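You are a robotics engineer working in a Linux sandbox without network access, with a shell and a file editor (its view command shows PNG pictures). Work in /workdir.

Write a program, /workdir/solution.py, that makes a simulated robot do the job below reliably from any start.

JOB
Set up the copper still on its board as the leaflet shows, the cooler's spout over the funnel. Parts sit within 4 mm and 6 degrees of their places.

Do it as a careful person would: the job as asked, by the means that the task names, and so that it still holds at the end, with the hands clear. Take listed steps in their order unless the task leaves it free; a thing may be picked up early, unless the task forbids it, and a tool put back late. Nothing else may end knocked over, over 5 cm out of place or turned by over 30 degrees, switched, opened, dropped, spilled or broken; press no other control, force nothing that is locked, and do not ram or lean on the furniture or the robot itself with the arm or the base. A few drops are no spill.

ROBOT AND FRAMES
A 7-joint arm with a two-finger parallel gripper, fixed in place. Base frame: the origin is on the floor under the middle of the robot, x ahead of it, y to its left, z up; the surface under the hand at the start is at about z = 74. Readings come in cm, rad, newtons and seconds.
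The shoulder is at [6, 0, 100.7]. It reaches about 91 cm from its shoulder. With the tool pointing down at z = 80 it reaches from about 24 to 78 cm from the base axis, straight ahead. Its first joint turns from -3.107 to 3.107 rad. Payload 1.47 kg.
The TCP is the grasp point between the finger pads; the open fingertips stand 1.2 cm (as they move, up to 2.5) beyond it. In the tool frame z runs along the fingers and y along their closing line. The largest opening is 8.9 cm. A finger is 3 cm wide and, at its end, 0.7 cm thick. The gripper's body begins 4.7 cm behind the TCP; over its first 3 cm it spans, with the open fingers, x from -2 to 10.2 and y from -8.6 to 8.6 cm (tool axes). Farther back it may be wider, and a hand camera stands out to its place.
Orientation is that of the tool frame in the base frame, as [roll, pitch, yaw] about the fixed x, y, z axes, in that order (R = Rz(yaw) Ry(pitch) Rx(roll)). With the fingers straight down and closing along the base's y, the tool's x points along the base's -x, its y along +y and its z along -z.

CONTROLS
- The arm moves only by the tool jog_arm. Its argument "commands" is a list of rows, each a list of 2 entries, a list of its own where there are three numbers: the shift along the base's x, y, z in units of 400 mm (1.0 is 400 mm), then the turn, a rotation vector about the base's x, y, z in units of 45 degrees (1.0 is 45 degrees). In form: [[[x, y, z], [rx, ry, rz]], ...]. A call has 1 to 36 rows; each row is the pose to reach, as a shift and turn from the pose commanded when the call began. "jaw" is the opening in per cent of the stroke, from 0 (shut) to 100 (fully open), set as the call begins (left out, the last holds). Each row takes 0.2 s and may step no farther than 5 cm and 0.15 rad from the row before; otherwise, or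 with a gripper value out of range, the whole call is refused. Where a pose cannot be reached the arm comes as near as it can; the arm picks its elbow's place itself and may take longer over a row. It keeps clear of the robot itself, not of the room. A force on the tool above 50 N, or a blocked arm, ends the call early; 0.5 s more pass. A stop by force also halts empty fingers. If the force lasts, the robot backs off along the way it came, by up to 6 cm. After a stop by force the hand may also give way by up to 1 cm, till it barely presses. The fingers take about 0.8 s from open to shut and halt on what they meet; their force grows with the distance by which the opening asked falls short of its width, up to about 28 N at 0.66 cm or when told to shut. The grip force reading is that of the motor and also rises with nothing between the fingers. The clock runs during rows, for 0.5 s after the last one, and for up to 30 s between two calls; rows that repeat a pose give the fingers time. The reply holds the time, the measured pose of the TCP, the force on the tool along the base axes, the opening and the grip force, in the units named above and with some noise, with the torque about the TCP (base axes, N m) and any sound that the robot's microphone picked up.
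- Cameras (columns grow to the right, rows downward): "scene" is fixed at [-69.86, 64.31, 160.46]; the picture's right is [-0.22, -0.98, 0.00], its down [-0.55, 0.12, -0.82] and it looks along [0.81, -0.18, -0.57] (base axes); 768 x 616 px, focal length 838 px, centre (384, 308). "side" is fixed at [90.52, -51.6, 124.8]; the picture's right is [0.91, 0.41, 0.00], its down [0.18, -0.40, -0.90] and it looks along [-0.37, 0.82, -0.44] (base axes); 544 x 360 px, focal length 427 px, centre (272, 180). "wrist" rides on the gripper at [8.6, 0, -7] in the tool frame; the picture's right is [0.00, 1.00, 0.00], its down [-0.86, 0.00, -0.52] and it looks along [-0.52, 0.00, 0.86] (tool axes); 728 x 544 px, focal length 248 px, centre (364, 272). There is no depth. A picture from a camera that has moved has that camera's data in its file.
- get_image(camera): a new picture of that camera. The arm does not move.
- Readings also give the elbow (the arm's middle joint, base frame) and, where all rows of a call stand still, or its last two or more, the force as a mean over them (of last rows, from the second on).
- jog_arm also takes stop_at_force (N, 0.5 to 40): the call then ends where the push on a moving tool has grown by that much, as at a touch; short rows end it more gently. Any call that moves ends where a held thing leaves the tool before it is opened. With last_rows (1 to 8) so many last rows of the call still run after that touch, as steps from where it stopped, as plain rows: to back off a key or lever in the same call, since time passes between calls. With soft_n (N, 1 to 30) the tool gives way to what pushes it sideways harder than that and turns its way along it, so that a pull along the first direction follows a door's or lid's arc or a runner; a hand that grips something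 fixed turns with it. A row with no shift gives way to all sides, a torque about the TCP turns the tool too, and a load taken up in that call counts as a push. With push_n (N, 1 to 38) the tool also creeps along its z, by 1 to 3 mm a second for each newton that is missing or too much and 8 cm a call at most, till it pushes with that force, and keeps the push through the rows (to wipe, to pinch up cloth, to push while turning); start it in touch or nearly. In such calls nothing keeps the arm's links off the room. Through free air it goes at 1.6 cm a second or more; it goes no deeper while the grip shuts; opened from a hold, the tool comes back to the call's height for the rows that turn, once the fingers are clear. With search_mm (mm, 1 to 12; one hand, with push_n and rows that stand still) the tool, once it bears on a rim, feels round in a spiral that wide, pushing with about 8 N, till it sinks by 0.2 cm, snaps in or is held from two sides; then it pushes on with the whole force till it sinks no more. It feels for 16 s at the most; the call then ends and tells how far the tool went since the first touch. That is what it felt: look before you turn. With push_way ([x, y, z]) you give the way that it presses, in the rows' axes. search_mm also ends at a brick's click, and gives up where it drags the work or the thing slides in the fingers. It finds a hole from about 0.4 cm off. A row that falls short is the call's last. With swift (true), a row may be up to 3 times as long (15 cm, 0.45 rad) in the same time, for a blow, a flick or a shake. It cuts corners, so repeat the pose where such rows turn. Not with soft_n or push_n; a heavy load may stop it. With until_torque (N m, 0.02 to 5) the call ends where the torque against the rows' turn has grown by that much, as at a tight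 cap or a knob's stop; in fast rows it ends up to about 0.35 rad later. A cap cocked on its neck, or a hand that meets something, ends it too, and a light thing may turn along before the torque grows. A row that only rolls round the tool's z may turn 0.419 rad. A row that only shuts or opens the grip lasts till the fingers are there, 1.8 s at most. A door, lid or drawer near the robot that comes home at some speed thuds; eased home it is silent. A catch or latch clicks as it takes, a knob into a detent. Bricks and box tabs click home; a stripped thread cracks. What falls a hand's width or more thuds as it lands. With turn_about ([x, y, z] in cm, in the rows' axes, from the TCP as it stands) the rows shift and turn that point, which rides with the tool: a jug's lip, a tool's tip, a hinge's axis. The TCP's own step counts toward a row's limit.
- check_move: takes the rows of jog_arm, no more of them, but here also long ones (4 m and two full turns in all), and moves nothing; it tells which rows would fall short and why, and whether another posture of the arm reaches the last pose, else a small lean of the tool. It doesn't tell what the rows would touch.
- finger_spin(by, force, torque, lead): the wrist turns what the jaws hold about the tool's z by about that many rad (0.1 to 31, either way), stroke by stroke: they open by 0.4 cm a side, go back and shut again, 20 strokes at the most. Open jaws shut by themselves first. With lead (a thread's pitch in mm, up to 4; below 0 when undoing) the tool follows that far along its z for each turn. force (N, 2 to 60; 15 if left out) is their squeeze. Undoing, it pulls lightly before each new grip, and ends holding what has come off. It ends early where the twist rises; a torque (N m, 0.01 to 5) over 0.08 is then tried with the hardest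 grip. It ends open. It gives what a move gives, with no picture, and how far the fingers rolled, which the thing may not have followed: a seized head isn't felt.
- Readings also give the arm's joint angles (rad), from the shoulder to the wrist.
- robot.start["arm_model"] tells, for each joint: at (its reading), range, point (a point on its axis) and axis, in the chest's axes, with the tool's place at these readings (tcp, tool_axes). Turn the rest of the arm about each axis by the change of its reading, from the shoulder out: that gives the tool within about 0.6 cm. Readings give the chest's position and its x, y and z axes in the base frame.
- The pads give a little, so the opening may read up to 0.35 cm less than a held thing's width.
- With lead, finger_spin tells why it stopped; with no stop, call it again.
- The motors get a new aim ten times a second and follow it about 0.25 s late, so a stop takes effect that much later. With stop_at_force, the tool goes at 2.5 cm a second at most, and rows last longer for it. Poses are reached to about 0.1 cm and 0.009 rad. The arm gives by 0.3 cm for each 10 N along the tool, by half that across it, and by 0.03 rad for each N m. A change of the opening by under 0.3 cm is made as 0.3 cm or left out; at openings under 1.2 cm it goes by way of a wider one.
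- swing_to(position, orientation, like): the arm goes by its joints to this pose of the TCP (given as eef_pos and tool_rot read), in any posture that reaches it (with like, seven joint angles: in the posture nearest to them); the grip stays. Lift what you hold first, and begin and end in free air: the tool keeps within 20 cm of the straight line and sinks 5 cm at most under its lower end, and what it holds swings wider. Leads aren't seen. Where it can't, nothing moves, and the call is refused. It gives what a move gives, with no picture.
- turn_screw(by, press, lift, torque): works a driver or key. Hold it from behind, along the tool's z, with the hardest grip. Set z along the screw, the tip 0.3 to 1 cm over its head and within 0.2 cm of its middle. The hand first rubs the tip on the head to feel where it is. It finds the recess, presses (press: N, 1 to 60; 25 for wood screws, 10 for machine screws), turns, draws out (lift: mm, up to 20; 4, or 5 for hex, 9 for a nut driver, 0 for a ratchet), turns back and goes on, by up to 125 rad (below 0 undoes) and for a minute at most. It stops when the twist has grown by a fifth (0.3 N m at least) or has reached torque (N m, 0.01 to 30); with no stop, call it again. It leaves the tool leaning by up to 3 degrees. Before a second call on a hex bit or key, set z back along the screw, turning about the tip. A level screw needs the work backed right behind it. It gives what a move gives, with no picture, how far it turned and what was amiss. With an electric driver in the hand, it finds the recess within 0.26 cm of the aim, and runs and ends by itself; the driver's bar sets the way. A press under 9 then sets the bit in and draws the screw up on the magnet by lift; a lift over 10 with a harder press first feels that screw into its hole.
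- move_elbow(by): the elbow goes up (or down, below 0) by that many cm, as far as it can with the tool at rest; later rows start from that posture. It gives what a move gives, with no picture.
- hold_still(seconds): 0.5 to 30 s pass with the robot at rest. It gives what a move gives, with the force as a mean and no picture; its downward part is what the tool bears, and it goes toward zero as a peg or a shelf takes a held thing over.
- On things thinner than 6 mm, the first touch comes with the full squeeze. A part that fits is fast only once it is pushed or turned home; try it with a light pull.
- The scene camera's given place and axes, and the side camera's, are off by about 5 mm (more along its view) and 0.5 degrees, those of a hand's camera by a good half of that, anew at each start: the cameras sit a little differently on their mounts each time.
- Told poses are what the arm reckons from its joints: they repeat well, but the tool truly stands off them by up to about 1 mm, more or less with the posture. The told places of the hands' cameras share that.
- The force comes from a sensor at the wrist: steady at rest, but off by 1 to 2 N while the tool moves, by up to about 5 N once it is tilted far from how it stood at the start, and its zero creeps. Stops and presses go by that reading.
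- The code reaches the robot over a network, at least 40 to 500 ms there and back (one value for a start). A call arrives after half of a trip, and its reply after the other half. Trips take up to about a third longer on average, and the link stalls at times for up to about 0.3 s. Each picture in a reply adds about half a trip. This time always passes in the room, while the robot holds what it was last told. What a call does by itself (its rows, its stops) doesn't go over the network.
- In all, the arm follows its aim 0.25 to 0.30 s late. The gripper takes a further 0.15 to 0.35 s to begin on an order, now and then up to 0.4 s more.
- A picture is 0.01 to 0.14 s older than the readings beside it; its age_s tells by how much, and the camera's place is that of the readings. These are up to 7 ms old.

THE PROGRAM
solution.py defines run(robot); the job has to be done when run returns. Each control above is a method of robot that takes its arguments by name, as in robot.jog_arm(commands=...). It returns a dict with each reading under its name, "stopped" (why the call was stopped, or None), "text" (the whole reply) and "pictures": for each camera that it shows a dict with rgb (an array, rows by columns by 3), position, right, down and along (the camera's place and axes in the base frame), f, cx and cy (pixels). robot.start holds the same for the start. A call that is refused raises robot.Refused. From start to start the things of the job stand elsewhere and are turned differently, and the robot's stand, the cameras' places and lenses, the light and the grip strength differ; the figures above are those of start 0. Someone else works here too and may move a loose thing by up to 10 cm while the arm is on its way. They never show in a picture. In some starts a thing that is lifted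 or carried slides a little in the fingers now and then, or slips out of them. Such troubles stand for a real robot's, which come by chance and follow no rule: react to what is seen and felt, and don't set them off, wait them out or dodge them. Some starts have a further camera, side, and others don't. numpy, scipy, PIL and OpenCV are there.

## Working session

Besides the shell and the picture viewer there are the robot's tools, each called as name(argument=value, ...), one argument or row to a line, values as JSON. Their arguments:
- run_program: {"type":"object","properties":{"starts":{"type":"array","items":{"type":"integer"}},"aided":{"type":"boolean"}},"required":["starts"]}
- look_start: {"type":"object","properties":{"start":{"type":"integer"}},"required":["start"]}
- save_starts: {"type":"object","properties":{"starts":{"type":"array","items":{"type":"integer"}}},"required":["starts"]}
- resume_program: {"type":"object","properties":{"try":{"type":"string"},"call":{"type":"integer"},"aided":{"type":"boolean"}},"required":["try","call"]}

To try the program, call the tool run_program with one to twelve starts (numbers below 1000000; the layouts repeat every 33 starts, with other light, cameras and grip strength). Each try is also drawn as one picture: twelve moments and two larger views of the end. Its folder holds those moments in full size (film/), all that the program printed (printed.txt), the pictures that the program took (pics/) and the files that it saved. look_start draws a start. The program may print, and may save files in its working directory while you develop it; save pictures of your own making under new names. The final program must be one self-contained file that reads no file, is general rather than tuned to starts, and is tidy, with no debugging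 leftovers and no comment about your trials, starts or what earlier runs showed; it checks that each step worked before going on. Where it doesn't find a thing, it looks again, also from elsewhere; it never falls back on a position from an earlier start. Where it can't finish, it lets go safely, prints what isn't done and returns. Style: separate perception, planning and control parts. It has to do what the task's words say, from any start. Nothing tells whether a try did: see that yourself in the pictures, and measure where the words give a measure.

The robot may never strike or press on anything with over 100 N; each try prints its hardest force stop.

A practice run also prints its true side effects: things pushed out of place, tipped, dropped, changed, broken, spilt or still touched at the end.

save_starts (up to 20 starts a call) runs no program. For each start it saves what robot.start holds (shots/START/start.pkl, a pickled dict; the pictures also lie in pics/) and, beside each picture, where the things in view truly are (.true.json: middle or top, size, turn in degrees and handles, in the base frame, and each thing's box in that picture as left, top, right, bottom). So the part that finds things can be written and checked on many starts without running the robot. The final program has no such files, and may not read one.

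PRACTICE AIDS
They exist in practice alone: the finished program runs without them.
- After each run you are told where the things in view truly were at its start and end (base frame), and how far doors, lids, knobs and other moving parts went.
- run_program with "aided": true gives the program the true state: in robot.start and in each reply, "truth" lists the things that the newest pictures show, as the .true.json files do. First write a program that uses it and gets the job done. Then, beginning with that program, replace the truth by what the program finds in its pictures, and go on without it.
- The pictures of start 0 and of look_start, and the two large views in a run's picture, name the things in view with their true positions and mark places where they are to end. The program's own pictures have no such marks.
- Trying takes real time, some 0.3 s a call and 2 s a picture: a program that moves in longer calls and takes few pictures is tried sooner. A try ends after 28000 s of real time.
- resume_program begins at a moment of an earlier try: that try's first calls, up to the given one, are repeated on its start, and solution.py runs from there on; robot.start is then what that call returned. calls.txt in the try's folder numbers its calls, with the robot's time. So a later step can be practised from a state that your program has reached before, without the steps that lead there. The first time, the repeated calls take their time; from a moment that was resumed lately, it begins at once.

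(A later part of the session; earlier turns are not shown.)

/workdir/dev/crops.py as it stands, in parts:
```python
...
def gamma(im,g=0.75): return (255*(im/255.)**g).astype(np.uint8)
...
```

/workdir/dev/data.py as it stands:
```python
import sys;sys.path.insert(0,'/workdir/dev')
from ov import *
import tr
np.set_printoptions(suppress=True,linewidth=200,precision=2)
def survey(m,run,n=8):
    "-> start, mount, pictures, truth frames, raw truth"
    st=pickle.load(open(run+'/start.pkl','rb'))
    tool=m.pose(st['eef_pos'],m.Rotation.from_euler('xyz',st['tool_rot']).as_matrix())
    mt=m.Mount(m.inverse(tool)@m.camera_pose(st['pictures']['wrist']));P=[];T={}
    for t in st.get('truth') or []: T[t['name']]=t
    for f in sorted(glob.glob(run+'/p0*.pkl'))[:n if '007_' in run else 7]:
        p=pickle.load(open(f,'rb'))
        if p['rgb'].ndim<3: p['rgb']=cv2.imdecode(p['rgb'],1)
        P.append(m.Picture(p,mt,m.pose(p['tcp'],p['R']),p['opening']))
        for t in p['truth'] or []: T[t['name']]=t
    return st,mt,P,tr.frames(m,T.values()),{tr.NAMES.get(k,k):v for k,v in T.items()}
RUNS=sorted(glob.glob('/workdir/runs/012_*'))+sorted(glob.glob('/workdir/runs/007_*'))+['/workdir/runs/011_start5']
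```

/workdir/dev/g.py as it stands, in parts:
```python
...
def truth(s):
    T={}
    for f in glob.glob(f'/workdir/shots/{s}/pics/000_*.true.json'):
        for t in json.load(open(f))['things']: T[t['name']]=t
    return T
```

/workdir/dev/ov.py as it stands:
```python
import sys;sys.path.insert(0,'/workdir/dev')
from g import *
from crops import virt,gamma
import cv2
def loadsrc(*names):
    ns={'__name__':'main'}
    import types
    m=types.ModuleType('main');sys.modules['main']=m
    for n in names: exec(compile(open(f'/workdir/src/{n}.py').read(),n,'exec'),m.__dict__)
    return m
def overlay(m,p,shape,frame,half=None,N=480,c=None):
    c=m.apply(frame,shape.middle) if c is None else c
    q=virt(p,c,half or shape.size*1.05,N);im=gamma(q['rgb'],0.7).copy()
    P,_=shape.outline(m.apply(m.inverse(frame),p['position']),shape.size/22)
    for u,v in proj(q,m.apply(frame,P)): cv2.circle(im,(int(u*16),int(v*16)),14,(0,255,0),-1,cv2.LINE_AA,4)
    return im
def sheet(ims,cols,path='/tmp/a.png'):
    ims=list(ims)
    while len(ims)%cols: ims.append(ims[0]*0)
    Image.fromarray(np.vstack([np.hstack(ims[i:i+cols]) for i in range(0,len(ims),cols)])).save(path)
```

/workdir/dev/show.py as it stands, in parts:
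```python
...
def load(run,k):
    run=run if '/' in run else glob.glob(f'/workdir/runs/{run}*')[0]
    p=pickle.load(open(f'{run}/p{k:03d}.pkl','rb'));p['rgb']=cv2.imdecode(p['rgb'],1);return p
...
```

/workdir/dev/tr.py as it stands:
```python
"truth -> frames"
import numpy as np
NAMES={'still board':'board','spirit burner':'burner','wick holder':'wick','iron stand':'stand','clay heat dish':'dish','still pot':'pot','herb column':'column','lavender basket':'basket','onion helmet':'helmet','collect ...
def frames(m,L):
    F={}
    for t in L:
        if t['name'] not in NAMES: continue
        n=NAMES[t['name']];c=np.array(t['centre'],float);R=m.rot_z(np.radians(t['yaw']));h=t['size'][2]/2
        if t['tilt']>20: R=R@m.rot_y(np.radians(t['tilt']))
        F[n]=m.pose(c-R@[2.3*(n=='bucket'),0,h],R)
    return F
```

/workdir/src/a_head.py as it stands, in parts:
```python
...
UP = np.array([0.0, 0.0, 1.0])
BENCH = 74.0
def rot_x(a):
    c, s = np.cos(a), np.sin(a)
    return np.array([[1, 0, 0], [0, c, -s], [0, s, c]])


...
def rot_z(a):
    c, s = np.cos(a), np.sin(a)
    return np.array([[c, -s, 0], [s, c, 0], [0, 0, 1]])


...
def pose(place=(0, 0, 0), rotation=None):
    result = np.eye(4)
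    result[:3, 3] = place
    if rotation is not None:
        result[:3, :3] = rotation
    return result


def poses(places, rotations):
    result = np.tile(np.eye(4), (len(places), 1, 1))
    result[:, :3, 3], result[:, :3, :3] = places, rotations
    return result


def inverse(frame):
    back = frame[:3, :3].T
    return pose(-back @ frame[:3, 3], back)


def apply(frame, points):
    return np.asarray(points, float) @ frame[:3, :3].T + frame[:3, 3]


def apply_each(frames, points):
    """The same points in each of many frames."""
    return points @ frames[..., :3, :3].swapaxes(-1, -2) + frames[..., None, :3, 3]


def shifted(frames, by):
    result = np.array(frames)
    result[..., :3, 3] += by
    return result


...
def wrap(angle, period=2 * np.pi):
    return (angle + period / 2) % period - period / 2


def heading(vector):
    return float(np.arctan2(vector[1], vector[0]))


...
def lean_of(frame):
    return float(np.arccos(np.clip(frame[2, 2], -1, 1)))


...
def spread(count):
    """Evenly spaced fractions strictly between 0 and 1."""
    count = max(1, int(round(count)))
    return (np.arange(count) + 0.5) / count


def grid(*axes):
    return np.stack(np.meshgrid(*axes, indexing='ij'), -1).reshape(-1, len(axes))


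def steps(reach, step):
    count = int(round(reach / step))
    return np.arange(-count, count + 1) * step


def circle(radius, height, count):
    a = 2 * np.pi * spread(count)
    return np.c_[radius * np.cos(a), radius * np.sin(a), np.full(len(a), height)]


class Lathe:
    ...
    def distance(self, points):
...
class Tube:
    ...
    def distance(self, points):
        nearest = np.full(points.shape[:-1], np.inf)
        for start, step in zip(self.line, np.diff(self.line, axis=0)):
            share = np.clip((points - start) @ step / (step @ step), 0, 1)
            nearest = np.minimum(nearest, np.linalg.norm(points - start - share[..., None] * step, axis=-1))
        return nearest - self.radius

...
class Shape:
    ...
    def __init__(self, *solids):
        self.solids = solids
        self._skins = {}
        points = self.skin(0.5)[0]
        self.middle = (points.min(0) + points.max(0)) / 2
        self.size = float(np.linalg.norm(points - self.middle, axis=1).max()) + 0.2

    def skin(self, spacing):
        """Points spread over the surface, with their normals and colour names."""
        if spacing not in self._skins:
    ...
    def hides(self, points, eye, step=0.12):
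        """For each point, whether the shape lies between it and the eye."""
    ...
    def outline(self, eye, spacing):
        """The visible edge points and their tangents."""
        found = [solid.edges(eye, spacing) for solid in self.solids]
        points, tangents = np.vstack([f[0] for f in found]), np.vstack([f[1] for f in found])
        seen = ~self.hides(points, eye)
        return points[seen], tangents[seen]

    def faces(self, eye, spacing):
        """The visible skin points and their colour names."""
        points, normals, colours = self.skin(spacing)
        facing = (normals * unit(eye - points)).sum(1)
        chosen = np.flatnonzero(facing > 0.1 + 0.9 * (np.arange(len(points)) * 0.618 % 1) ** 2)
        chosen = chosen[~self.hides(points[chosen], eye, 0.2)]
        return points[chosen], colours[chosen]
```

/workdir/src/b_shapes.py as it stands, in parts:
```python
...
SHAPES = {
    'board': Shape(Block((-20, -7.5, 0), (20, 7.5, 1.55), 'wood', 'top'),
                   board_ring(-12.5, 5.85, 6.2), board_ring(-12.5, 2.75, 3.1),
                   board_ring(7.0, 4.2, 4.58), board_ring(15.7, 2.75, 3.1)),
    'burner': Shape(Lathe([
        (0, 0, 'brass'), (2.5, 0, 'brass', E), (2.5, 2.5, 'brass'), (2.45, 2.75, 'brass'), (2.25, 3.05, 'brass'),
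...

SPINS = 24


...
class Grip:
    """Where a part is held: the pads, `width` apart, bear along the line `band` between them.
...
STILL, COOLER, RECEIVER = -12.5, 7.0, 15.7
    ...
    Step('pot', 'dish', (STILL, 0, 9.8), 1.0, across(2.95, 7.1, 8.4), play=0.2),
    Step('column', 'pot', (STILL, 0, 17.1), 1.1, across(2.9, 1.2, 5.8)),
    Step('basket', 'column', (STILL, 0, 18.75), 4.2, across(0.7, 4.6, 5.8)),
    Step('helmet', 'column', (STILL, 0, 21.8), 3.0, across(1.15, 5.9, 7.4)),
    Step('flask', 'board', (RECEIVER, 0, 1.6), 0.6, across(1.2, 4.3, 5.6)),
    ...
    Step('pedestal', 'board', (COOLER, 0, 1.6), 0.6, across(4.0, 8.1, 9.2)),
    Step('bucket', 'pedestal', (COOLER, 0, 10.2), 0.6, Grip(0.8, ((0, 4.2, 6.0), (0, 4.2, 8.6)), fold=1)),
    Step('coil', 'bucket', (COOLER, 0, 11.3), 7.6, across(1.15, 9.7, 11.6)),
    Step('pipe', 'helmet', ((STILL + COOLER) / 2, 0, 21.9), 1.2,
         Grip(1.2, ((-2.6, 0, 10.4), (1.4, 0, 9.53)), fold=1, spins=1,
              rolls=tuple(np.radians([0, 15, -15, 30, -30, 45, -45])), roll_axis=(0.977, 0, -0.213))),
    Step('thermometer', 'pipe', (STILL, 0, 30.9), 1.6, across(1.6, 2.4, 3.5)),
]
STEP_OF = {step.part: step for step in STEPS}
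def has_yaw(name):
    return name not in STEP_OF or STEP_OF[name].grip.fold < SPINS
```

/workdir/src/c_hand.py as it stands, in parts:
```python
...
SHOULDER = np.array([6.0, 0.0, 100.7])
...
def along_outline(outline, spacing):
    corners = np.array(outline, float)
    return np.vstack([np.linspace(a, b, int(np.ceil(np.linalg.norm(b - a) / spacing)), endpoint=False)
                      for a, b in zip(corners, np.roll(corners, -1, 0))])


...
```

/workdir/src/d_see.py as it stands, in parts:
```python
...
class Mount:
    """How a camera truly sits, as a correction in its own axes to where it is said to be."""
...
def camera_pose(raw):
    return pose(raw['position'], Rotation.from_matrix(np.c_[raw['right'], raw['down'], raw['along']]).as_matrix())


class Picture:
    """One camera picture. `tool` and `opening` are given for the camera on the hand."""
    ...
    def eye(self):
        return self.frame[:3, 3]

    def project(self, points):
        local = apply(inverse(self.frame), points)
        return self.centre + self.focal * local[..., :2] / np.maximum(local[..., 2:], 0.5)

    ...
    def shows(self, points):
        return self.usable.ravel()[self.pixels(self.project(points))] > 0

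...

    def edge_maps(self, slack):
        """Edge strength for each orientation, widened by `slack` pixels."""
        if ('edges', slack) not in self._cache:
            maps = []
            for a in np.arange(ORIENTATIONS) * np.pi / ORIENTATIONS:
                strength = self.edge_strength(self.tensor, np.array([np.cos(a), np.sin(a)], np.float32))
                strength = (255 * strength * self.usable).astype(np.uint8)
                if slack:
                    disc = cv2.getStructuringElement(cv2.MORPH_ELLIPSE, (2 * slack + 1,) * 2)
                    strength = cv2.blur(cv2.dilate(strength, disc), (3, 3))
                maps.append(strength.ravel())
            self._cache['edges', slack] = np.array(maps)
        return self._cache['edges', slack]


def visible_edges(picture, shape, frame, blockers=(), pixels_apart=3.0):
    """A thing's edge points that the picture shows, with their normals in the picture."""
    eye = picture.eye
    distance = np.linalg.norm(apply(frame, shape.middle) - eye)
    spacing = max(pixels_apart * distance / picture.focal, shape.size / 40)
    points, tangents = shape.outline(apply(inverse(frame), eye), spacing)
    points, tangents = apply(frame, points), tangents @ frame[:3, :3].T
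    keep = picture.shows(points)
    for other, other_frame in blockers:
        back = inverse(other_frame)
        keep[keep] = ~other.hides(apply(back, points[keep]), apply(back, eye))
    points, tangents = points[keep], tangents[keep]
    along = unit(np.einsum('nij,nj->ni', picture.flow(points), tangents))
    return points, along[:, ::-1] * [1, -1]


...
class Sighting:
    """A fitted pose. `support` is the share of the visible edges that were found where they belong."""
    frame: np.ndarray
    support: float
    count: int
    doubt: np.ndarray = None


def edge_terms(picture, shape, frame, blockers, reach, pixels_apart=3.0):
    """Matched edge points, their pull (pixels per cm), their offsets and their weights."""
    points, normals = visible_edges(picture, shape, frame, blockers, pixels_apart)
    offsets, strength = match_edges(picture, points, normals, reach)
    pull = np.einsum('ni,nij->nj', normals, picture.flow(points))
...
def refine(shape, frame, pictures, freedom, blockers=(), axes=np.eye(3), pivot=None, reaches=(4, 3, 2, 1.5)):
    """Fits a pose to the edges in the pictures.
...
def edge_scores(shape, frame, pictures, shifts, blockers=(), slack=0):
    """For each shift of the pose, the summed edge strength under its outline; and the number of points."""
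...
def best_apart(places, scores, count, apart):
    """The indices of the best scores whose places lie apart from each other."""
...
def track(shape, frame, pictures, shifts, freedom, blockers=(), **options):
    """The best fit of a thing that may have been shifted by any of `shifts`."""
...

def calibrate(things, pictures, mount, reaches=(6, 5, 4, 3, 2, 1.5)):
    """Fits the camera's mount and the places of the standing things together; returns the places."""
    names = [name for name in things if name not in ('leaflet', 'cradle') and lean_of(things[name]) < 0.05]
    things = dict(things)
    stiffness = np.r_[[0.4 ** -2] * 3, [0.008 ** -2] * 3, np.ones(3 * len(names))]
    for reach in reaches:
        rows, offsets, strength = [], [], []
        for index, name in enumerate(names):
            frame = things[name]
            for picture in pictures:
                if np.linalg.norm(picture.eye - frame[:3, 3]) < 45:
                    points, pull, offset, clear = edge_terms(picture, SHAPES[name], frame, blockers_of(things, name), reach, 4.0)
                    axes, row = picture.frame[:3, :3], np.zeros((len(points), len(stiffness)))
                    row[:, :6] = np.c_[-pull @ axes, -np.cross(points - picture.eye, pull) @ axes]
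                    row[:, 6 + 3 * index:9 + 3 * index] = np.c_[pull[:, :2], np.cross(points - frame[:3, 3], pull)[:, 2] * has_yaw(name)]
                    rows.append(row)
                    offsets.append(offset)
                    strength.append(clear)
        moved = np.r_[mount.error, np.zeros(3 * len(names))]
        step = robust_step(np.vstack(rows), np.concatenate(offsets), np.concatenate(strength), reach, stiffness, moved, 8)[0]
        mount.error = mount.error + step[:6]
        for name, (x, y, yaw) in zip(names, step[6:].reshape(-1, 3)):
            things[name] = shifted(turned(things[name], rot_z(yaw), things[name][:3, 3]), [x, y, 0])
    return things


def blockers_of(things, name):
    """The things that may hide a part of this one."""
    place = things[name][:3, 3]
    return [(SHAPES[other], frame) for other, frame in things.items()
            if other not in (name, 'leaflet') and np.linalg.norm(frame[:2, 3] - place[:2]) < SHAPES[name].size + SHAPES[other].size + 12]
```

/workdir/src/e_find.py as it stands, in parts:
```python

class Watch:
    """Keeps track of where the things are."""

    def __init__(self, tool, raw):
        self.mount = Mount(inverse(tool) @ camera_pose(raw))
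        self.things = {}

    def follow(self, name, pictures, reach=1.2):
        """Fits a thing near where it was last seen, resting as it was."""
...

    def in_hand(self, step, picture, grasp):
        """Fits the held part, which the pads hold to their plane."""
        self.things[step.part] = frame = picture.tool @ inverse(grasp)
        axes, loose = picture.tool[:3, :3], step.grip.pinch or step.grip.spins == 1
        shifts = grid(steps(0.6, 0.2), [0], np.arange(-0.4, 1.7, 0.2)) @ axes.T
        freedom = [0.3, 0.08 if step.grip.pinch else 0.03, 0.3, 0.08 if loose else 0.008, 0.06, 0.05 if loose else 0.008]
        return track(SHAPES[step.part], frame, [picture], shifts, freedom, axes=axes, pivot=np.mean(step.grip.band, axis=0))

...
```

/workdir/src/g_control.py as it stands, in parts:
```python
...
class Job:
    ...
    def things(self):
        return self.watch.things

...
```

```bash
cd /workdir; python3 - <<'E'
s=open('src/b_shapes.py').read()
s=s.replace("(STILL, 0, 17.1)","(STILL, 0, 17.0)").replace("(STILL, 0, 18.75)","(STILL, 0, 18.6)").replace("(STILL, 0, 21.8)","(STILL, 0, 21.6)").replace("0, 21.9), 1.2","0, 21.7), 1.2").replace("(STILL, 0, 30.9)","(STILL, 0, 30.75)")
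s=s.replace("""Grip(0.8, ((0, 4.2, 6.0), (0, 4.2, 8.6)), fold=1)""","""Grip(0.7, ((0, 4.2, 6.0), (0, 4.4, 8.6)), fold=1, rolls=(-0.08,))""")
s=s.replace("""SPINS = 24
""","""# Mean and spread of log(red / green), log(blue / green) and log(brightness), less those of the bench.
COLOURS = {
    'bench': ((0.0, 0.0, -0.1), (0.035, 0.035, 0.3)),
    'beech': ((0.25, -0.45, 0.38), (0.07, 0.08, 0.35)),
    'brass': ((0.25, -0.65, -0.4), (0.13, 0.28, 0.55)),
    'clay': ((0.49, -0.37, 0.15), (0.07, 0.08, 0.3)),
    'copper': ((0.54, -0.45, -0.7), (0.2, 0.27, 0.55)),
    'glass': ((-0.07, 0.1, -0.4), (0.08, 0.08, 0.35)),
    'iron': ((0.04, -0.01, -0.8), (0.05, 0.05, 0.28)),
    'lavender': ((0.13, 0.29, 0.0), (0.06, 0.1, 0.45)),
    'lining': ((0.28, -0.17, -0.95), (0.17, 0.14, 0.45)),
    'paper': ((0.04, -0.07, 0.7), (0.07, 0.09, 0.3)),
    'steel': ((0.0, 0.0, -0.3), (0.06, 0.06, 0.6)),
    'white': ((0.03, -0.05, 0.62), (0.06, 0.08, 0.35)),
    'wood': ((0.43, -0.37, -0.5), (0.07, 0.11, 0.3)),
}

SPINS = 24
""")
s+='''

def rests_of(name):
    """The poses in which a part can lie on a level top when it is not upright."""
    points = SHAPES[name].skin(0.25)[0]
    leans = np.radians(np.arange(-180 * has_yaw(name), 182, 2))
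    ups = np.c_[0 * leans, np.sin(leans), np.cos(leans)]
    heights = -(points @ ups.T).min(0)
    found = []
    for shift in (0, -0.4, 0.4):
        weight_height = heights + ups @ (points.mean(0) + shift * UP)
        for index in np.flatnonzero(maximum_filter(-weight_height, 9, mode='mirror') == -weight_height):
            if all(abs(wrap(leans[index] - other)) > 0.2 for other in [0, *leans[found]]):
                found.append(index)
    return [pose(heights[index] * UP, rot_x(leans[index])) for index in found]
'''
open('src/b_shapes.py','w').write(s)

s=open('src/d_see.py').read()
s=s.replace('''    def edge_maps(self, slack):''','''    def likeness(self, colour):
        """For each pixel, from -1 to 1: how much more it looks like this colour than like any other."""
        if 'colours' not in self._cache:
            logs = np.log(self.smooth.reshape(-1, 3) + 6)
            features = logs @ np.float32([[1, 0, 1 / 3], [-1, -1, 1 / 3], [0, 1, 1 / 3]])
            sample = features[::7][self.usable.ravel()[::7] > 0]
            grey = sample[np.abs(sample[:, :2]).max(1) < 0.22]
            features -= np.median(grey if len(grey) else sample, axis=0)
            density = {name: np.exp(-0.5 * (((features - np.float32(mean)) / np.float32(width)) ** 2).sum(1)) / np.prod(width)
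                       for name, (mean, width) in COLOURS.items()}
            usual = sum(density.values()) / len(density) + 0.5
            rival = {name: usual + 0.1 * density['bench'] * (name != 'bench') for name in density}
            self._cache['colours'] = {name: (254 * value / (value + rival[name]) - 127).astype(np.int8) for name, value in density.items()}
        return self._cache['colours'][colour]

    def edge_maps(self, slack):''').replace("from -1 to 1: how much more it looks","from -127 to 127: how much more it looks")
s=s.replace('''def visible_edges(''','''def in_sight(picture, points, blockers):
    keep = picture.shows(points)
    for other, frame in blockers:
        back = inverse(frame)
        keep[keep] = ~other.hides(apply(back, points[keep]), apply(back, picture.eye))
    return keep


def colour_match(shape, frame, pictures, blockers=()):
    """From -1 to 1: how well the pictures show the thing's colours where it is thought to be."""
    values = [np.zeros(5)]
    for picture in pictures:
        points, colours = shape.faces(apply(inverse(frame), picture.eye), shape.grain)
        points = apply(frame, points)
        keep = in_sight(picture, points, blockers)
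        pixels = picture.pixels(picture.project(points))
        values += [picture.likeness(colour)[pixels[keep & (colours == colour)]] for colour in set(colours)]
    return float(np.concatenate(values).mean() / 127)


def visible_edges(''')
s=s.replace('''    keep = picture.shows(points)
    for other, other_frame in blockers:
        back = inverse(other_frame)
        keep[keep] = ~other.hides(apply(back, points[keep]), apply(back, eye))
    points, tangents = points[keep], tangents[keep]
''','''    keep = in_sight(picture, points, blockers)
    points, tangents = points[keep], tangents[keep]
''')
s=s.replace('''    doubt: np.ndarray = None
''','''    doubt: np.ndarray = None
    colour: float = 0.0

    @property
    def score(self):
        return self.support + 0.6 * self.colour
''')
s=s.replace('''def calibrate(''','''def swivel(shape, frame, pictures, reach, blockers=()):
    """The turn of a thing about its own axis that fits the pictures best."""
    def score(option):
        total, count = edge_scores(shape, option, pictures, np.zeros((1, 3)), blockers)
        return total[0] / max(count, 1)
    return max((frame @ pose(rotation=rot_z(a)) for a in steps(reach, 0.02)), key=score)


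def calibrate(''')
s=s.replace('''def blockers_of(things, name):
    """The things that may hide a part of this one."""
    place = things[name][:3, 3]
''','''def blockers_of(things, name, frame=None):
    """The things that may hide a part of this one."""
    place = (things[name] if frame is None else frame)[:3, 3]
''')
open('src/d_see.py','w').write(s)

s=open('src/a_head.py').read()
s=s.replace('''.max()) + 0.2

    def skin''','''.max()) + 0.2
        self.grain = float(np.sqrt(len(points) / 1600))

    def skin''')
open('src/a_head.py','w').write(s)

s=open('src/e_find.py').read()
new='''

class Overview:
    """The colours in several pictures, laid over a square of the bench, in which things are sought."""

    def __init__(self, pictures, middle, reach, cell=0.5):
        self.pictures, self.cell = pictures, cell
        side = steps(reach, cell)
        self.form = (len(side), len(side))
        self.places = grid(side + middle[0], side + middle[1], [BENCH])
        self.open = [picture.usable.copy() for picture in pictures]
        self._pixels, self._layers = {}, {}

    def explain(self, shape, frame):
        """Leaves out the pixels that show a thing that is known."""
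        points = apply(frame, shape.skin(0.6)[0])
        for picture, mask in zip(self.pictures, self.open):
            shown = points[picture.shows(points)]
            radii = 0.5 * picture.focal / apply(inverse(picture.frame), shown)[:, 2]
            for (u, v), radius in zip(picture.project(shown), radii):
                cv2.circle(mask, (round(u), round(v)), round(float(np.clip(radius, 1, 30))), 0, -1)
        self._layers = {}

    def layer(self, colour, height):
        """How much each cell at this height has the colour, over all the pictures that show it."""
        if height not in self._pixels:
            self._pixels[height] = [picture.pixels(picture.project(self.places + height * UP)) for picture in self.pictures]
        if (colour, height) not in self._layers:
            seen = [mask.ravel()[pixels] for mask, pixels in zip(self.open, self._pixels[height])]
            total = sum(np.float32(picture.likeness(colour)[pixels] * shown)
                        for picture, pixels, shown in zip(self.pictures, self._pixels[height], seen))
            self._layers[colour, height] = (total / np.float32(127 * (sum(seen) + 0.7))).reshape(self.form)
        return self._layers[colour, height]

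    def bare(self):
        """The places of the largest stretch of bare bench."""
        grey = cv2.morphologyEx(np.uint8(self.layer('bench', 0) > 0.15), cv2.MORPH_OPEN, np.ones((5, 5), np.uint8))
        labels = cv2.connectedComponents(grey)[1].ravel()
        return self.places[labels == 1 + np.argmax(np.bincount(labels, minlength=2)[1:])]

    def scores(self, shape, rest):
        """How well the colours fit a thing that rests like this, with its middle over each cell."""
        points, normals, colours = shape.skin(shape.grain)
        outer = (normals @ rest[2, :3] > -0.3) & ~shape.hides(points + 0.1 * normals, apply(inverse(rest), 200 * UP), 0.3)
        points = apply(rest, points[outer]) - apply(rest, shape.middle) * [1, 1, 0]
        cells = np.round(points[:, :2] / self.cell).astype(int)
        total = np.zeros(self.form, np.float32)
        rows, cols = self.form
        for (i, j), height, colour in zip(cells, np.round(points[:, 2] / 0.7) * 0.7, colours[outer]):
            if abs(i) < rows and abs(j) < cols:
                total[max(-i, 0):rows - max(i, 0), max(-j, 0):cols - max(j, 0)] += \\
                    self.layer(colour, height)[max(i, 0):rows + min(i, 0), max(j, 0):cols + min(j, 0)]
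        return total.ravel() / len(points)

    def candidates(self, shape, rests, floors, count):
        """The likeliest poses. `floors` is the height of what a thing would rest on in each cell, or NaN."""
        found = []
        for floor in np.unique(floors[np.isfinite(floors)]):
            for rest in rests:
                rest = shifted(rest, floor * UP)
                scores = np.where(floors == floor, self.scores(shape, rest), -np.inf)
                for index in best_apart(self.places, scores, 3, 3.0):
                    found.append((scores[index], shifted(rest, self.places[index] - apply(rest, shape.middle) * [1, 1, 0])))
        scores, frames = np.array([f[0] for f in found]), np.array([f[1] for f in found])
        marks = np.c_[apply_each(frames, shape.middle[None])[:, 0], 3 * frames[:, :3, 0], 3 * frames[:, :3, 2]]
        return [(scores[index], frames[index]) for index in best_apart(marks, scores, count, 2.5)]


def all_yaws(name, rests):
    """The rests at as many turns about the vertical as it takes to tell them apart."""
    turned_rests = []
    for rest in rests:
        on_end = abs(rest[2, 2]) > 0.99
        fold = STEP_OF[name].grip.fold if on_end and name in STEP_OF else 1
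        count = 1 if fold == SPINS else max(5 * SHAPES[name].size, 16) / fold
        turned_rests += [pose(rotation=rot_z(a)) @ rest for a in 2 * np.pi / fold * spread(count)]
    return turned_rests
'''
s=new+s
open('src/e_find.py','w').write(s)
E
cat > dev/t1.py <<'E'
from data import *
import time
m=loadsrc('a_head','b_shapes','c_hand','d_see','e_find')
for n in m.STEP_OF: print(n,round(m.SHAPES[n].grain,2),[(round(np.degrees(np.arctan2(r[2,1],r[2,2]))),round(r[2,3],1)) for r in m.rests_of(n)])
for r in sorted(glob.glob('/workdir/shots/*'),key=lambda s:int(s.split('/')[-1]))+RUNS:
    st=pickle.load(open(r+'/start.pkl','rb'));t=time.time()
    F=tr.frames(m,truth(int(r.split('/')[-1])).values()) if 'shots' in r else tr.frames(m,st['truth'])
    P=m.Picture(st['pictures']['scene'],m.Mount())
    ov=m.Overview([P],m.SHOULDER,95,1.0);d=np.linalg.norm(ov.places[:,:2]-m.SHOULDER[:2],axis=1)
    fl=np.where((d>35)&(d<85),0.,np.nan)
    c=ov.candidates(m.SHAPES['board'],m.all_yaws('board',[np.eye(4)]),fl,6)
    print(r[-11:],'%.1fs'%(time.time()-t),[(round(float(s),2),round(np.linalg.norm(f[:3,3]-F['board'][:3,3]))) for s,f in c])
E
cd dev; time OMP_NUM_THREADS=1 python3 t1.py
```

```text
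burner 0.48 [(90, np.float64(2.5)), (136, np.float64(3.8)), (180, np.float64(4.2))]
wick 0.24 [(72, np.float64(0.6)), (90, np.float64(1.1)), (122, np.float64(2.1)), (180, np.float64(3.5))]
stand 0.74 [(-180, np.float64(7.8)), (-90, np.float64(5.6)), (90, np.float64(5.6))]
dish 0.83 [(180, np.float64(2.0))]
pot 0.99 [(72, np.float64(4.6)), (126, np.float64(7.2)), (180, np.float64(8.4))]
column 0.74 [(90, np.float64(2.9)), (180, np.float64(5.8))]
basket 0.47 [(90, np.float64(2.4)), (118, np.float64(3.4)), (180, np.float64(6.0))]
helmet 0.69 [(68, np.float64(2.2)), (124, np.float64(5.1)), (180, np.float64(7.4))]
flask 0.53 [(114, np.float64(3.3)), (180, np.float64(5.6)), (90, np.float64(2.5))]
funnel 0.42 [(64, np.float64(0.7)), (180, np.float64(3.8))]
pedestal 0.9 [(90, np.float64(4.0)), (180, np.float64(9.2))]
bucket 1.15 [(-180, np.float64(8.6)), (-86, np.float64(4.0)), (86, np.float64(4.0))]
coil 0.94 [(96, np.float64(3.6)), (180, np.float64(11.6))]
pipe 0.47 [(-92, np.float64(1.4)), (92, np.float64(1.4))]
thermometer 0.31 [(64, np.float64(0.3)), (180, np.float64(3.5)), (90, np.float64(1.6))]
dir/shots/0 4.3s [(0.25, 1), (0.22, 1), (0.13, 3), (0.13, 4), (0.12, 4), (0.12, 3)]
dir/shots/1 4.8s [(0.22, 2), (0.15, 2), (0.15, 2), (0.11, 5), (0.11, 2), (0.1, 5)]
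dir/shots/2 4.8s [(0.23, 1), (0.17, 1), (0.12, 4), (0.11, 3), (0.1, 5), (0.09, 5)]
dir/shots/3 4.8s [(0.24, 1), (0.16, 1), (0.14, 4), (0.11, 3), (0.11, 4), (0.09, 3)]
dir/shots/4 4.2s [(0.26, 1), (0.15, 1), (0.11, 4), (0.11, 4), (0.09, 50), (0.08, 53)]
dir/shots/5 3.7s [(0.24, 1), (0.16, 1), (0.13, 3), (0.13, 2), (0.11, 4), (0.11, 4)]
dir/shots/6 3.4s [(0.25, 1), (0.19, 1), (0.15, 2), (0.14, 2), (0.11, 4), (0.1, 4)]
dir/shots/7 3.7s [(0.26, 0), (0.2, 0), (0.18, 3), (0.16, 3), (0.12, 3), (0.11, 7)]
dir/shots/8 3.4s [(0.26, 1), (0.18, 1), (0.14, 3), (0.12, 3), (0.1, 5), (0.09, 2)]
dir/shots/9 3.5s [(0.17, 1), (0.14, 2), (0.13, 1), (0.08, 5), (0.06, 3), (0.05, 3)]
ir/shots/10 3.6s [(0.19, 1), (0.16, 1), (0.11, 5), (0.09, 3), (0.08, 7), (0.07, 3)]
ir/shots/11 3.6s [(0.2, 0), (0.16, 1), (0.09, 4), (0.08, 5), (0.08, 4), (0.07, 3)]
ir/shots/12 3.3s [(0.21, 1), (0.16, 0), (0.1, 2), (0.1, 3), (0.09, 6), (0.09, 4)]
ir/shots/13 4.5s [(0.24, 3), (0.2, 3), (0.16, 2), (0.16, 5), (0.15, 2), (0.13, 5)]
ir/shots/14 4.4s [(0.21, 1), (0.17, 1), (0.1, 4), (0.09, 4), (0.08, 3), (0.08, 3)]
ir/shots/15 3.8s [(0.2, 3), (0.14, 1), (0.13, 5), (0.11, 2), (0.11, 2), (0.11, 5)]
ir/shots/16 3.4s [(0.24, 1), (0.17, 1), (0.13, 2), (0.11, 4), (0.1, 4), (0.09, 2)]
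ir/shots/17 4.4s [(0.28, 2), (0.21, 2), (0.17, 3), (0.15, 3), (0.15, 4), (0.13, 4)]
ir/shots/18 4.5s [(0.23, 1), (0.16, 1), (0.14, 5), (0.13, 2), (0.13, 3), (0.11, 5)]
ir/shots/19 4.6s [(0.2, 1), (0.16, 1), (0.12, 4), (0.11, 4), (0.1, 5), (0.1, 110)]
ir/shots/20 4.5s [(0.22, 3), (0.2, 102), (0.19, 101), (0.18, 105), (0.18, 50), (0.18, 105)]
ir/shots/21 4.3s [(0.26, 1), (0.2, 1), (0.16, 55), (0.15, 3), (0.15, 54), (0.14, 53)]
ir/shots/22 3.4s [(0.15, 4), (0.09, 3), (0.06, 1), (0.06, 6), (0.06, 1), (0.05, 9)]
ir/shots/23 3.4s [(0.23, 1), (0.15, 1), (0.12, 3), (0.11, 3), (0.09, 4), (0.07, 4)]
ir/shots/24 3.4s [(0.24, 0), (0.15, 0), (0.13, 3), (0.13, 3), (0.11, 3), (0.11, 3)]
ir/shots/25 4.3s [(0.26, 1), (0.17, 1), (0.14, 3), (0.13, 3), (0.13, 6), (0.11, 3)]
ir/shots/26 4.3s [(0.27, 3), (0.21, 3), (0.14, 3), (0.14, 3), (0.13, 5), (0.12, 5)]
ir/shots/27 4.4s [(0.21, 2), (0.19, 3), (0.15, 1), (0.14, 1), (0.11, 5), (0.11, 3)]
ir/shots/28 4.0s [(0.26, 2), (0.21, 2), (0.17, 4), (0.16, 4), (0.14, 3), (0.13, 4)]
ir/shots/29 3.8s [(0.26, 1), (0.2, 1), (0.17, 2), (0.14, 4), (0.14, 2), (0.11, 4)]
ir/shots/30 3.2s [(0.24, 0), (0.15, 1), (0.12, 3), (0.11, 4), (0.09, 4), (0.08, 3)]
ir/shots/31 3.1s [(0.17, 2), (0.15, 2), (0.14, 46), (0.14, 49), (0.13, 50), (0.13, 47)]
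ir/shots/32 3.8s [(0.28, 1), (0.21, 1), (0.16, 2), (0.16, 2), (0.13, 4), (0.12, 5)]
012_start67 3.1s [(0.24, 0), (0.19, 2), (0.13, 4), (0.13, 3), (0.12, 4), (0.1, 2)]
012_start72 3.2s [(0.26, 2), (0.18, 2), (0.18, 1), (0.16, 1), (0.12, 5), (0.12, 5)]
012_start78 3.2s [(0.27, 1), (0.17, 1), (0.11, 5), (0.1, 4), (0.1, 4), (0.09, 80)]
012_start83 3.4s [(0.21, 2), (0.2, 2), (0.16, 2), (0.15, 1), (0.13, 5), (0.12, 5)]
012_start92 3.2s [(0.29, 3), (0.21, 3), (0.18, 1), (0.16, 1), (0.16, 6), (0.13, 6)]
012_start98 3.3s [(0.29, 2), (0.22, 2), (0.17, 3), (0.17, 3), (0.16, 4), (0.13, 5)]
007_start34 3.2s [(0.23, 0), (0.16, 1), (0.15, 4), (0.11, 2), (0.11, 4), (0.1, 2)]
007_start37 3.3s [(0.24, 1), (0.17, 1), (0.16, 5), (0.12, 3), (0.11, 5), (0.11, 2)]
007_start45 3.2s [(0.27, 1), (0.2, 1), (0.15, 44), (0.15, 44), (0.14, 46), (0.14, 5)]
007_start50 3.2s [(0.24, 2), (0.2, 2), (0.17, 1), (0.15, 1), (0.12, 5), (0.11, 6)]
007_start51 3.7s [(0.22, 0), (0.16, 0), (0.12, 3), (0.12, 3), (0.11, 3), (0.11, 3)]
007_start56 3.5s [(0.19, 0), (0.14, 1), (0.11, 3), (0.1, 3), (0.08, 3), (0.07, 3)]
007_start57 4.2s [(0.28, 1), (0.21, 1), (0.18, 4), (0.16, 4), (0.16, 2), (0.15, 2)]
007_start58 4.6s [(0.27, 1), (0.18, 1), (0.17, 2), (0.17, 2), (0.14, 6), (0.13, 4)]
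007_start59 4.6s [(0.25, 1), (0.21, 1), (0.14, 3), (0.13, 3), (0.12, 7), (0.11, 3)]
007_start60 4.6s [(0.26, 1), (0.19, 1), (0.14, 7), (0.14, 6), (0.12, 4), (0.1, 4)]
007_start63 4.5s [(0.29, 1), (0.23, 1), (0.19, 2), (0.16, 2), (0.14, 6), (0.14, 6)]
007_start65 4.6s [(0.21, 1), (0.16, 1), (0.12, 4), (0.12, 3), (0.12, 2), (0.1, 3)]
/011_start5 4.6s [(0.24, 1), (0.16, 1), (0.13, 3), (0.13, 2), (0.11, 4), (0.11, 4)]
real	3m23.325s
user	3m20.917s
sys	0m2.099s
```

```bash
cd /workdir; python3 - <<'E'
s=open('src/e_find.py').read()
a=s.index('class Watch:');b=s.index('    def in_hand(')
s=s[:a]+'''def within(outline, places):
    """For each place, whether it lies in a convex outline."""
    sides = np.roll(outline, -1, 0) - outline
    offsets = places[:, None, :2] - outline
    return (sides[:, 0] * offsets[..., 1] - sides[:, 1] * offsets[..., 0] >= 0).all(1)


def outline_of(places):
    return cv2.convexHull(np.float32(places[:, :2]))[:, 0]


def over(name, things, places):
    """For each place, whether it lies over the board or the rack."""
    if name not in things:
        return np.zeros(len(places), bool)
    return SHAPES[name].distance(apply(inverse(things[name]), places) * [1, 1, 0] + 0.5 * UP) < 0


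class Watch:
    """Keeps track of where the things are."""

    def __init__(self, tool, raw):
        self.mount = Mount(inverse(tool) @ camera_pose(raw))
        self.things = {}
        self.bench = None

    def board_bearing(self, scene):
        """Roughly where the board lies, as seen from the shoulder."""
        overview = Overview([Picture(scene, Mount())], SHOULDER, 95, 1.0)
        floors = np.where(within(outline_of(overview.bare()), overview.places), 0, np.nan)
        frame = overview.candidates(SHAPES['board'], all_yaws('board', [np.eye(4)])[::2], floors, 1)[0][1]
        return heading(frame[:3, 3] - SHOULDER)

    def fit(self, name, frame, pictures, reach=1.2):
        """Fits a thing near this pose, resting as the pose has it."""
        shape, blockers = SHAPES[name], blockers_of(self.things, name, frame)
        tipped = 0.08 * (0.05 < lean_of(frame) < 3.1)
        freedom = [0.3, 0.3, 0.02 + tipped, tipped, tipped, 0.1 * (has_yaw(name) or tipped > 0)]
        sighting = track(shape, frame, pictures, grid(steps(reach, 0.2), steps(reach, 0.2), [0]), freedom, blockers)
        if name in SWIVELS:
            sighting = refine(shape, swivel(shape, sighting.frame, pictures, 0.3, blockers), pictures, freedom, blockers, reaches=(2, 1.5))
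        sighting.colour = colour_match(shape, sighting.frame, pictures, blockers)
        return sighting

    def follow(self, name, pictures, reach=1.2):
        return self.fit(name, self.things[name], pictures, reach)

    def is_free(self, name, frame):
        """Whether no other thing takes up the room of this one."""
        points = apply(frame, SHAPES[name].skin(1.0)[0])
        return all(SHAPES[other].distance(apply(inverse(place), points)).min() > -0.6
                   for other, place in self.things.items() if other not in (name, 'board', 'rack', 'cradle', 'leaflet'))

    def seek(self, name, overview, on_board=False):
        """The best sighting of a thing anywhere in the overview, upright or not."""
        places = overview.places
        floors = np.where(over('board', self.things, places), 1.55 if on_board else np.nan, 0.4 * over('rack', self.things, places))
        floors[~within(self.bench, places)] = np.nan
        groups = [[pose(0.4 * UP * (name == 'cradle'))]] + ([rests_of(name)] if name in STEP_OF else [])
        sightings = [Sighting(np.eye(4), 0.0, 0)]
        if name == 'pipe':
            groups, sightings = groups[1:], [self.fit(name, self.things['cradle'], overview.pictures)]
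        for rests in groups:
            if max(sighting.score for sighting in sightings) > SURE:
                break
            candidates = overview.candidates(SHAPES[name], all_yaws(name, rests), floors, 6)
            for score, frame in candidates:
                if score > candidates[0][0] - 0.2:
                    sighting = self.fit(name, frame, overview.pictures)
                    sighting.coarse = score
                    if self.is_free(name, sighting.frame):
                        sightings.append(sighting)
        self.last = sightings
        return max(sightings, key=lambda sighting: sighting.score)

'''+s[b:]
s=s.replace('''

class Overview:''','''

SURE = 0.9
SWIVELS = ('stand', 'bucket')
SEARCH_ORDER = ('leaflet', 'pedestal', 'dish', 'pot', 'bucket', 'cradle', 'pipe', 'stand', 'coil', 'helmet', 'rack',
                'column', 'burner', 'basket', 'funnel', 'thermometer', 'flask', 'wick')


class Overview:''',1)
open('src/e_find.py','w').write(s)
E
cat > dev/t2.py <<'E'
from data import *
import time
m=loadsrc('a_head','b_shapes','c_hand','d_see','e_find')
def derr(n,f,T):
    if n=='cradle': n='pipe'
    if n not in T: return None
    t=T[n];return round(float(np.linalg.norm(m.apply(f,[2.3*(n=='bucket'),0,t['size'][2]/2])-t['centre'])),1)
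for r in RUNS:
    if not any(a in r for a in sys.argv[1:]): continue
    st,mt,P,F,T=survey(m,r);t=time.time()
    w=m.Watch(np.eye(4),st['pictures']['wrist']);w.mount=mt
    az=m.heading(F['board'][:3,3]-m.SHOULDER);mid=m.SHOULDER+55*np.array([np.cos(az),np.sin(az),0])
    ov=m.Overview(P,mid,68,1.0);w.bench=m.outline_of(ov.bare())
    s=w.seek('board',ov);w.things['board']=s.frame
    print(r[-11:],'board',[(round(x.support,2),round(x.colour,2),derr('board',x.frame,T)) for x in w.last[1:]],'%.0fs'%(time.time()-t))
    w.things=m.calibrate(w.things,P,mt);print(' mount',mt.error[:3],np.degrees(mt.error[3:]))
    ov=m.Overview(P,mid,68,0.5)
    for n in m.SEARCH_ORDER:
        t=time.time();s=w.seek(n,ov);w.things[n]=s.frame
        if n!='cradle': ov.explain(m.SHAPES[n],s.frame)
        L=sorted(w.last,key=lambda x:-x.score)
        print('  %-11s %.0fs'%(n,time.time()-t),' | '.join('%.2f s%.2f c%.2f k%.2f e%s l%.0f'%(x.score,x.support,x.colour,getattr(x,'coarse',0),derr(n,x.frame,T),np.degrees(m.lean_of(x.frame))) for x in L[:3] if x.count))
    w.things=m.calibrate(w.things,P,mt);print(' mount',mt.error[:3],np.degrees(mt.error[3:]))
    ims=[]
    for p in P[:6]:
        im=gamma(p.rgb,.8).copy()
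        for n,f in w.things.items():
            for u,v in p.project(m.visible_edges(p,m.SHAPES[n],f)[0]): cv2.circle(im,(int(u),int(v)),0,(0,255,0),-1)
        cv2.polylines(im,[np.int32(p.project(np.c_[m.along_outline(w.bench,2),0*m.along_outline(w.bench,2)[:,0]+74]))],True,(255,255,0))
        ims.append(im)
    sheet(ims[:4],2,'/tmp/%s.png'%r.split('/')[-1])
E
cd dev; (OMP_NUM_THREADS=1 python3 t2.py 012_start67 > /tmp/o1 2>&1 &  OMP_NUM_THREADS=1 python3 t2.py 012_start83 > /tmp/o2 2>&1; wait); cat /tmp/o1 /tmp/o2
```

```text
012_start67 board [(0.57, 0.61, 0.2), (0.26, 0.34, 0.3), (0.29, 0.25, 3.3)] 14s
 mount [-0.36 -0.04  0.11] [-0.32  0.44  0.83]
  leaflet     9s 0.81 s0.44 c0.61 k0.35 eNone l0 | 0.73 s0.38 c0.60 k0.34 eNone l0 | 0.65 s0.33 c0.54 k0.35 eNone l0
  pedestal    1s 0.98 s0.55 c0.72 k0.54 e0.7 l0
  dish        1s 0.97 s0.59 c0.62 k0.41 e0.2 l0
  pot         6s 0.58 s0.47 c0.18 k0.02 e0.2 l0 | 0.57 s0.42 c0.25 k0.04 e1.3 l128 | 0.50 s0.31 c0.31 k0.08 e1.3 l129
  bucket      17s 0.71 s0.47 c0.39 k0.06 e0.4 l0 | 0.30 s0.31 c-0.03 k-0.00 e110.3 l83 | 0.23 s0.19 c0.07 k0.06 e104.7 l0
  cradle      12s 0.48 s0.19 c0.49 k0.19 e78.0 l0 | 0.45 s0.23 c0.38 k0.19 e83.6 l0 | 0.10 s0.11 c-0.01 k0.21 e34.2 l0
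  pipe        9s 0.23 s0.23 c0.01 k0.07 e104.9 l92 | 0.22 s0.16 c0.11 k0.09 e50.2 l93 | 0.20 s0.16 c0.07 k0.09 e107.0 l95
  stand       141s 0.68 s0.48 c0.34 k0.21 e0.1 l0 | 0.62 s0.44 c0.29 k0.22 e0.1 l0 | 0.42 s0.33 c0.15 k0.13 e0.0 l180
  coil        5s 0.18 s0.22 c-0.06 k0.05 e94.0 l93 | 0.15 s0.21 c-0.10 k0.05 e92.2 l180 | 0.12 s0.25 c-0.20 k0.06 e95.4 l180
  helmet      4s 0.39 s0.33 c0.11 k0.02 e1.1 l125 | 0.35 s0.25 c0.16 k0.04 e1.4 l120 | 0.34 s0.27 c0.12 k0.04 e0.8 l126
  rack        2s 0.75 s0.62 c0.22 k0.22 eNone l0 | 0.74 s0.62 c0.20 k0.22 eNone l0 | 0.70 s0.58 c0.21 k0.23 eNone l0
  column      4s 0.05 s0.16 c-0.19 k-0.06 e61.5 l0 | -0.00 s0.24 c-0.40 k0.01 e37.0 l87
  burner      4s 0.75 s0.53 c0.38 k0.17 e0.3 l0 | 0.50 s0.32 c0.30 k0.13 e0.7 l87 | 0.45 s0.29 c0.28 k0.18 e0.5 l86
  basket      7s 0.31 s0.16 c0.25 k0.23 e47.7 l119 | 0.23 s0.07 c0.27 k0.22 e46.9 l119 | 0.22 s0.06 c0.26 k0.22 e47.4 l120
  funnel      5s 0.68 s0.26 c0.70 k0.64 e41.6 l69 | 0.67 s0.25 c0.70 k0.64 e40.6 l64 | 0.61 s0.21 c0.67 k0.64 e42.2 l65
  thermometer 5s 0.54 s0.38 c0.28 k0.24 e40.9 l61 | 0.42 s0.25 c0.30 k0.18 e39.8 l0 | 0.37 s0.20 c0.29 k0.22 e41.4 l67
  flask       4s -0.39 s0.13 c-0.87 k-0.14 e78.1 l0 | -0.40 s0.15 c-0.92 k-0.01 e73.9 l0
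  wick        4s 0.48 s0.23 c0.42 k0.16 e52.7 l180 | 0.41 s0.22 c0.32 k0.12 e60.1 l180 | 0.37 s0.24 c0.22 k0.09 e51.6 l122
 mount [-0.16  0.04  0.35] [-0.21  0.18  0.07]
012_start83 board [(0.55, 0.61, 0.3), (0.18, 0.35, 0.3), (0.23, 0.33, 3.6), (0.39, 0.36, 1.0), (0.26, 0.29, 3.2)] 23s
 mount [-0.07 -0.19 -0.34] [0.03 0.03 0.08]
  leaflet     10s 0.57 s0.25 c0.53 k0.34 eNone l0 | 0.53 s0.22 c0.51 k0.37 eNone l0 | 0.53 s0.22 c0.51 k0.33 eNone l0
  pedestal    1s 1.23 s0.77 c0.76 k0.60 e0.2 l0
  dish        1s 1.21 s0.84 c0.61 k0.37 e0.1 l0
  pot         6s 0.81 s0.66 c0.24 k0.01 e0.1 l0 | 0.52 s0.40 c0.20 k0.04 e1.1 l131 | 0.45 s0.32 c0.22 k0.06 e1.7 l125
  bucket      13s 0.97 s0.75 c0.36 k0.06 e0.1 l0 | 0.95 s0.73 c0.37 k0.05 e3.5 l0 | 0.92 s0.72 c0.34 k0.04 e2.9 l0
  cradle      10s 0.88 s0.60 c0.47 k0.22 e0.1 l0 | 0.08 s0.09 c-0.02 k0.24 e44.9 l0 | 0.04 s0.08 c-0.07 k0.17 e28.8 l0
  pipe        7s 0.65 s0.60 c0.08 k0.00 e0.2 l0 | 0.17 s0.18 c-0.02 k0.06 e55.8 l91 | 0.16 s0.18 c-0.02 k0.03 e106.1 l91
  stand       29s 1.04 s0.71 c0.56 k0.28 e0.1 l0 | 0.87 s0.59 c0.46 k0.26 e0.1 l0
  coil        4s 0.22 s0.09 c0.21 k-0.01 e21.4 l0 | 0.15 s0.22 c-0.12 k0.03 e116.2 l180 | 0.15 s0.20 c-0.08 k0.04 e121.2 l92
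  helmet      4s 0.49 s0.37 c0.19 k0.01 e1.1 l124 | 0.48 s0.35 c0.22 k0.03 e1.3 l121 | 0.47 s0.36 c0.17 k0.01 e1.1 l119
  rack        3s 0.57 s0.45 c0.20 k0.16 eNone l0 | 0.57 s0.45 c0.20 k0.16 eNone l0 | 0.44 s0.36 c0.14 k0.09 eNone l0
  column      1s 0.99 s0.88 c0.17 k0.02 e0.0 l0 | -0.12 s0.14 c-0.43 k-0.15 e7.6 l0
  burner      1s 0.92 s0.65 c0.45 k0.17 e0.1 l0
  basket      2s 0.97 s0.64 c0.55 k0.03 e0.1 l0 | -0.12 s0.29 c-0.68 k0.04 e21.3 l0
  funnel      3s 0.69 s0.28 c0.68 k0.63 e61.3 l74 | 0.65 s0.26 c0.66 k0.62 e61.9 l68 | 0.64 s0.25 c0.66 k0.62 e62.0 l0
  thermometer 4s 0.43 s0.20 c0.38 k0.30 e50.7 l61 | 0.41 s0.20 c0.34 k0.26 e49.4 l0 | 0.39 s0.14 c0.41 k0.29 e52.5 l61
  flask       5s 0.36 s0.23 c0.21 k0.17 e65.3 l89 | 0.26 s0.18 c0.13 k0.18 e65.9 l89 | 0.25 s0.19 c0.10 k0.05 e65.3 l0
  wick        6s 0.08 s0.22 c-0.24 k0.00 e6.8 l0 | 0.07 s0.19 c-0.20 k0.01 e12.4 l0 | 0.04 s0.21 c-0.28 k0.12 e49.5 l73
 mount [-0.11 -0.13 -0.37] [ 0.13  0.08 -0.02]
```

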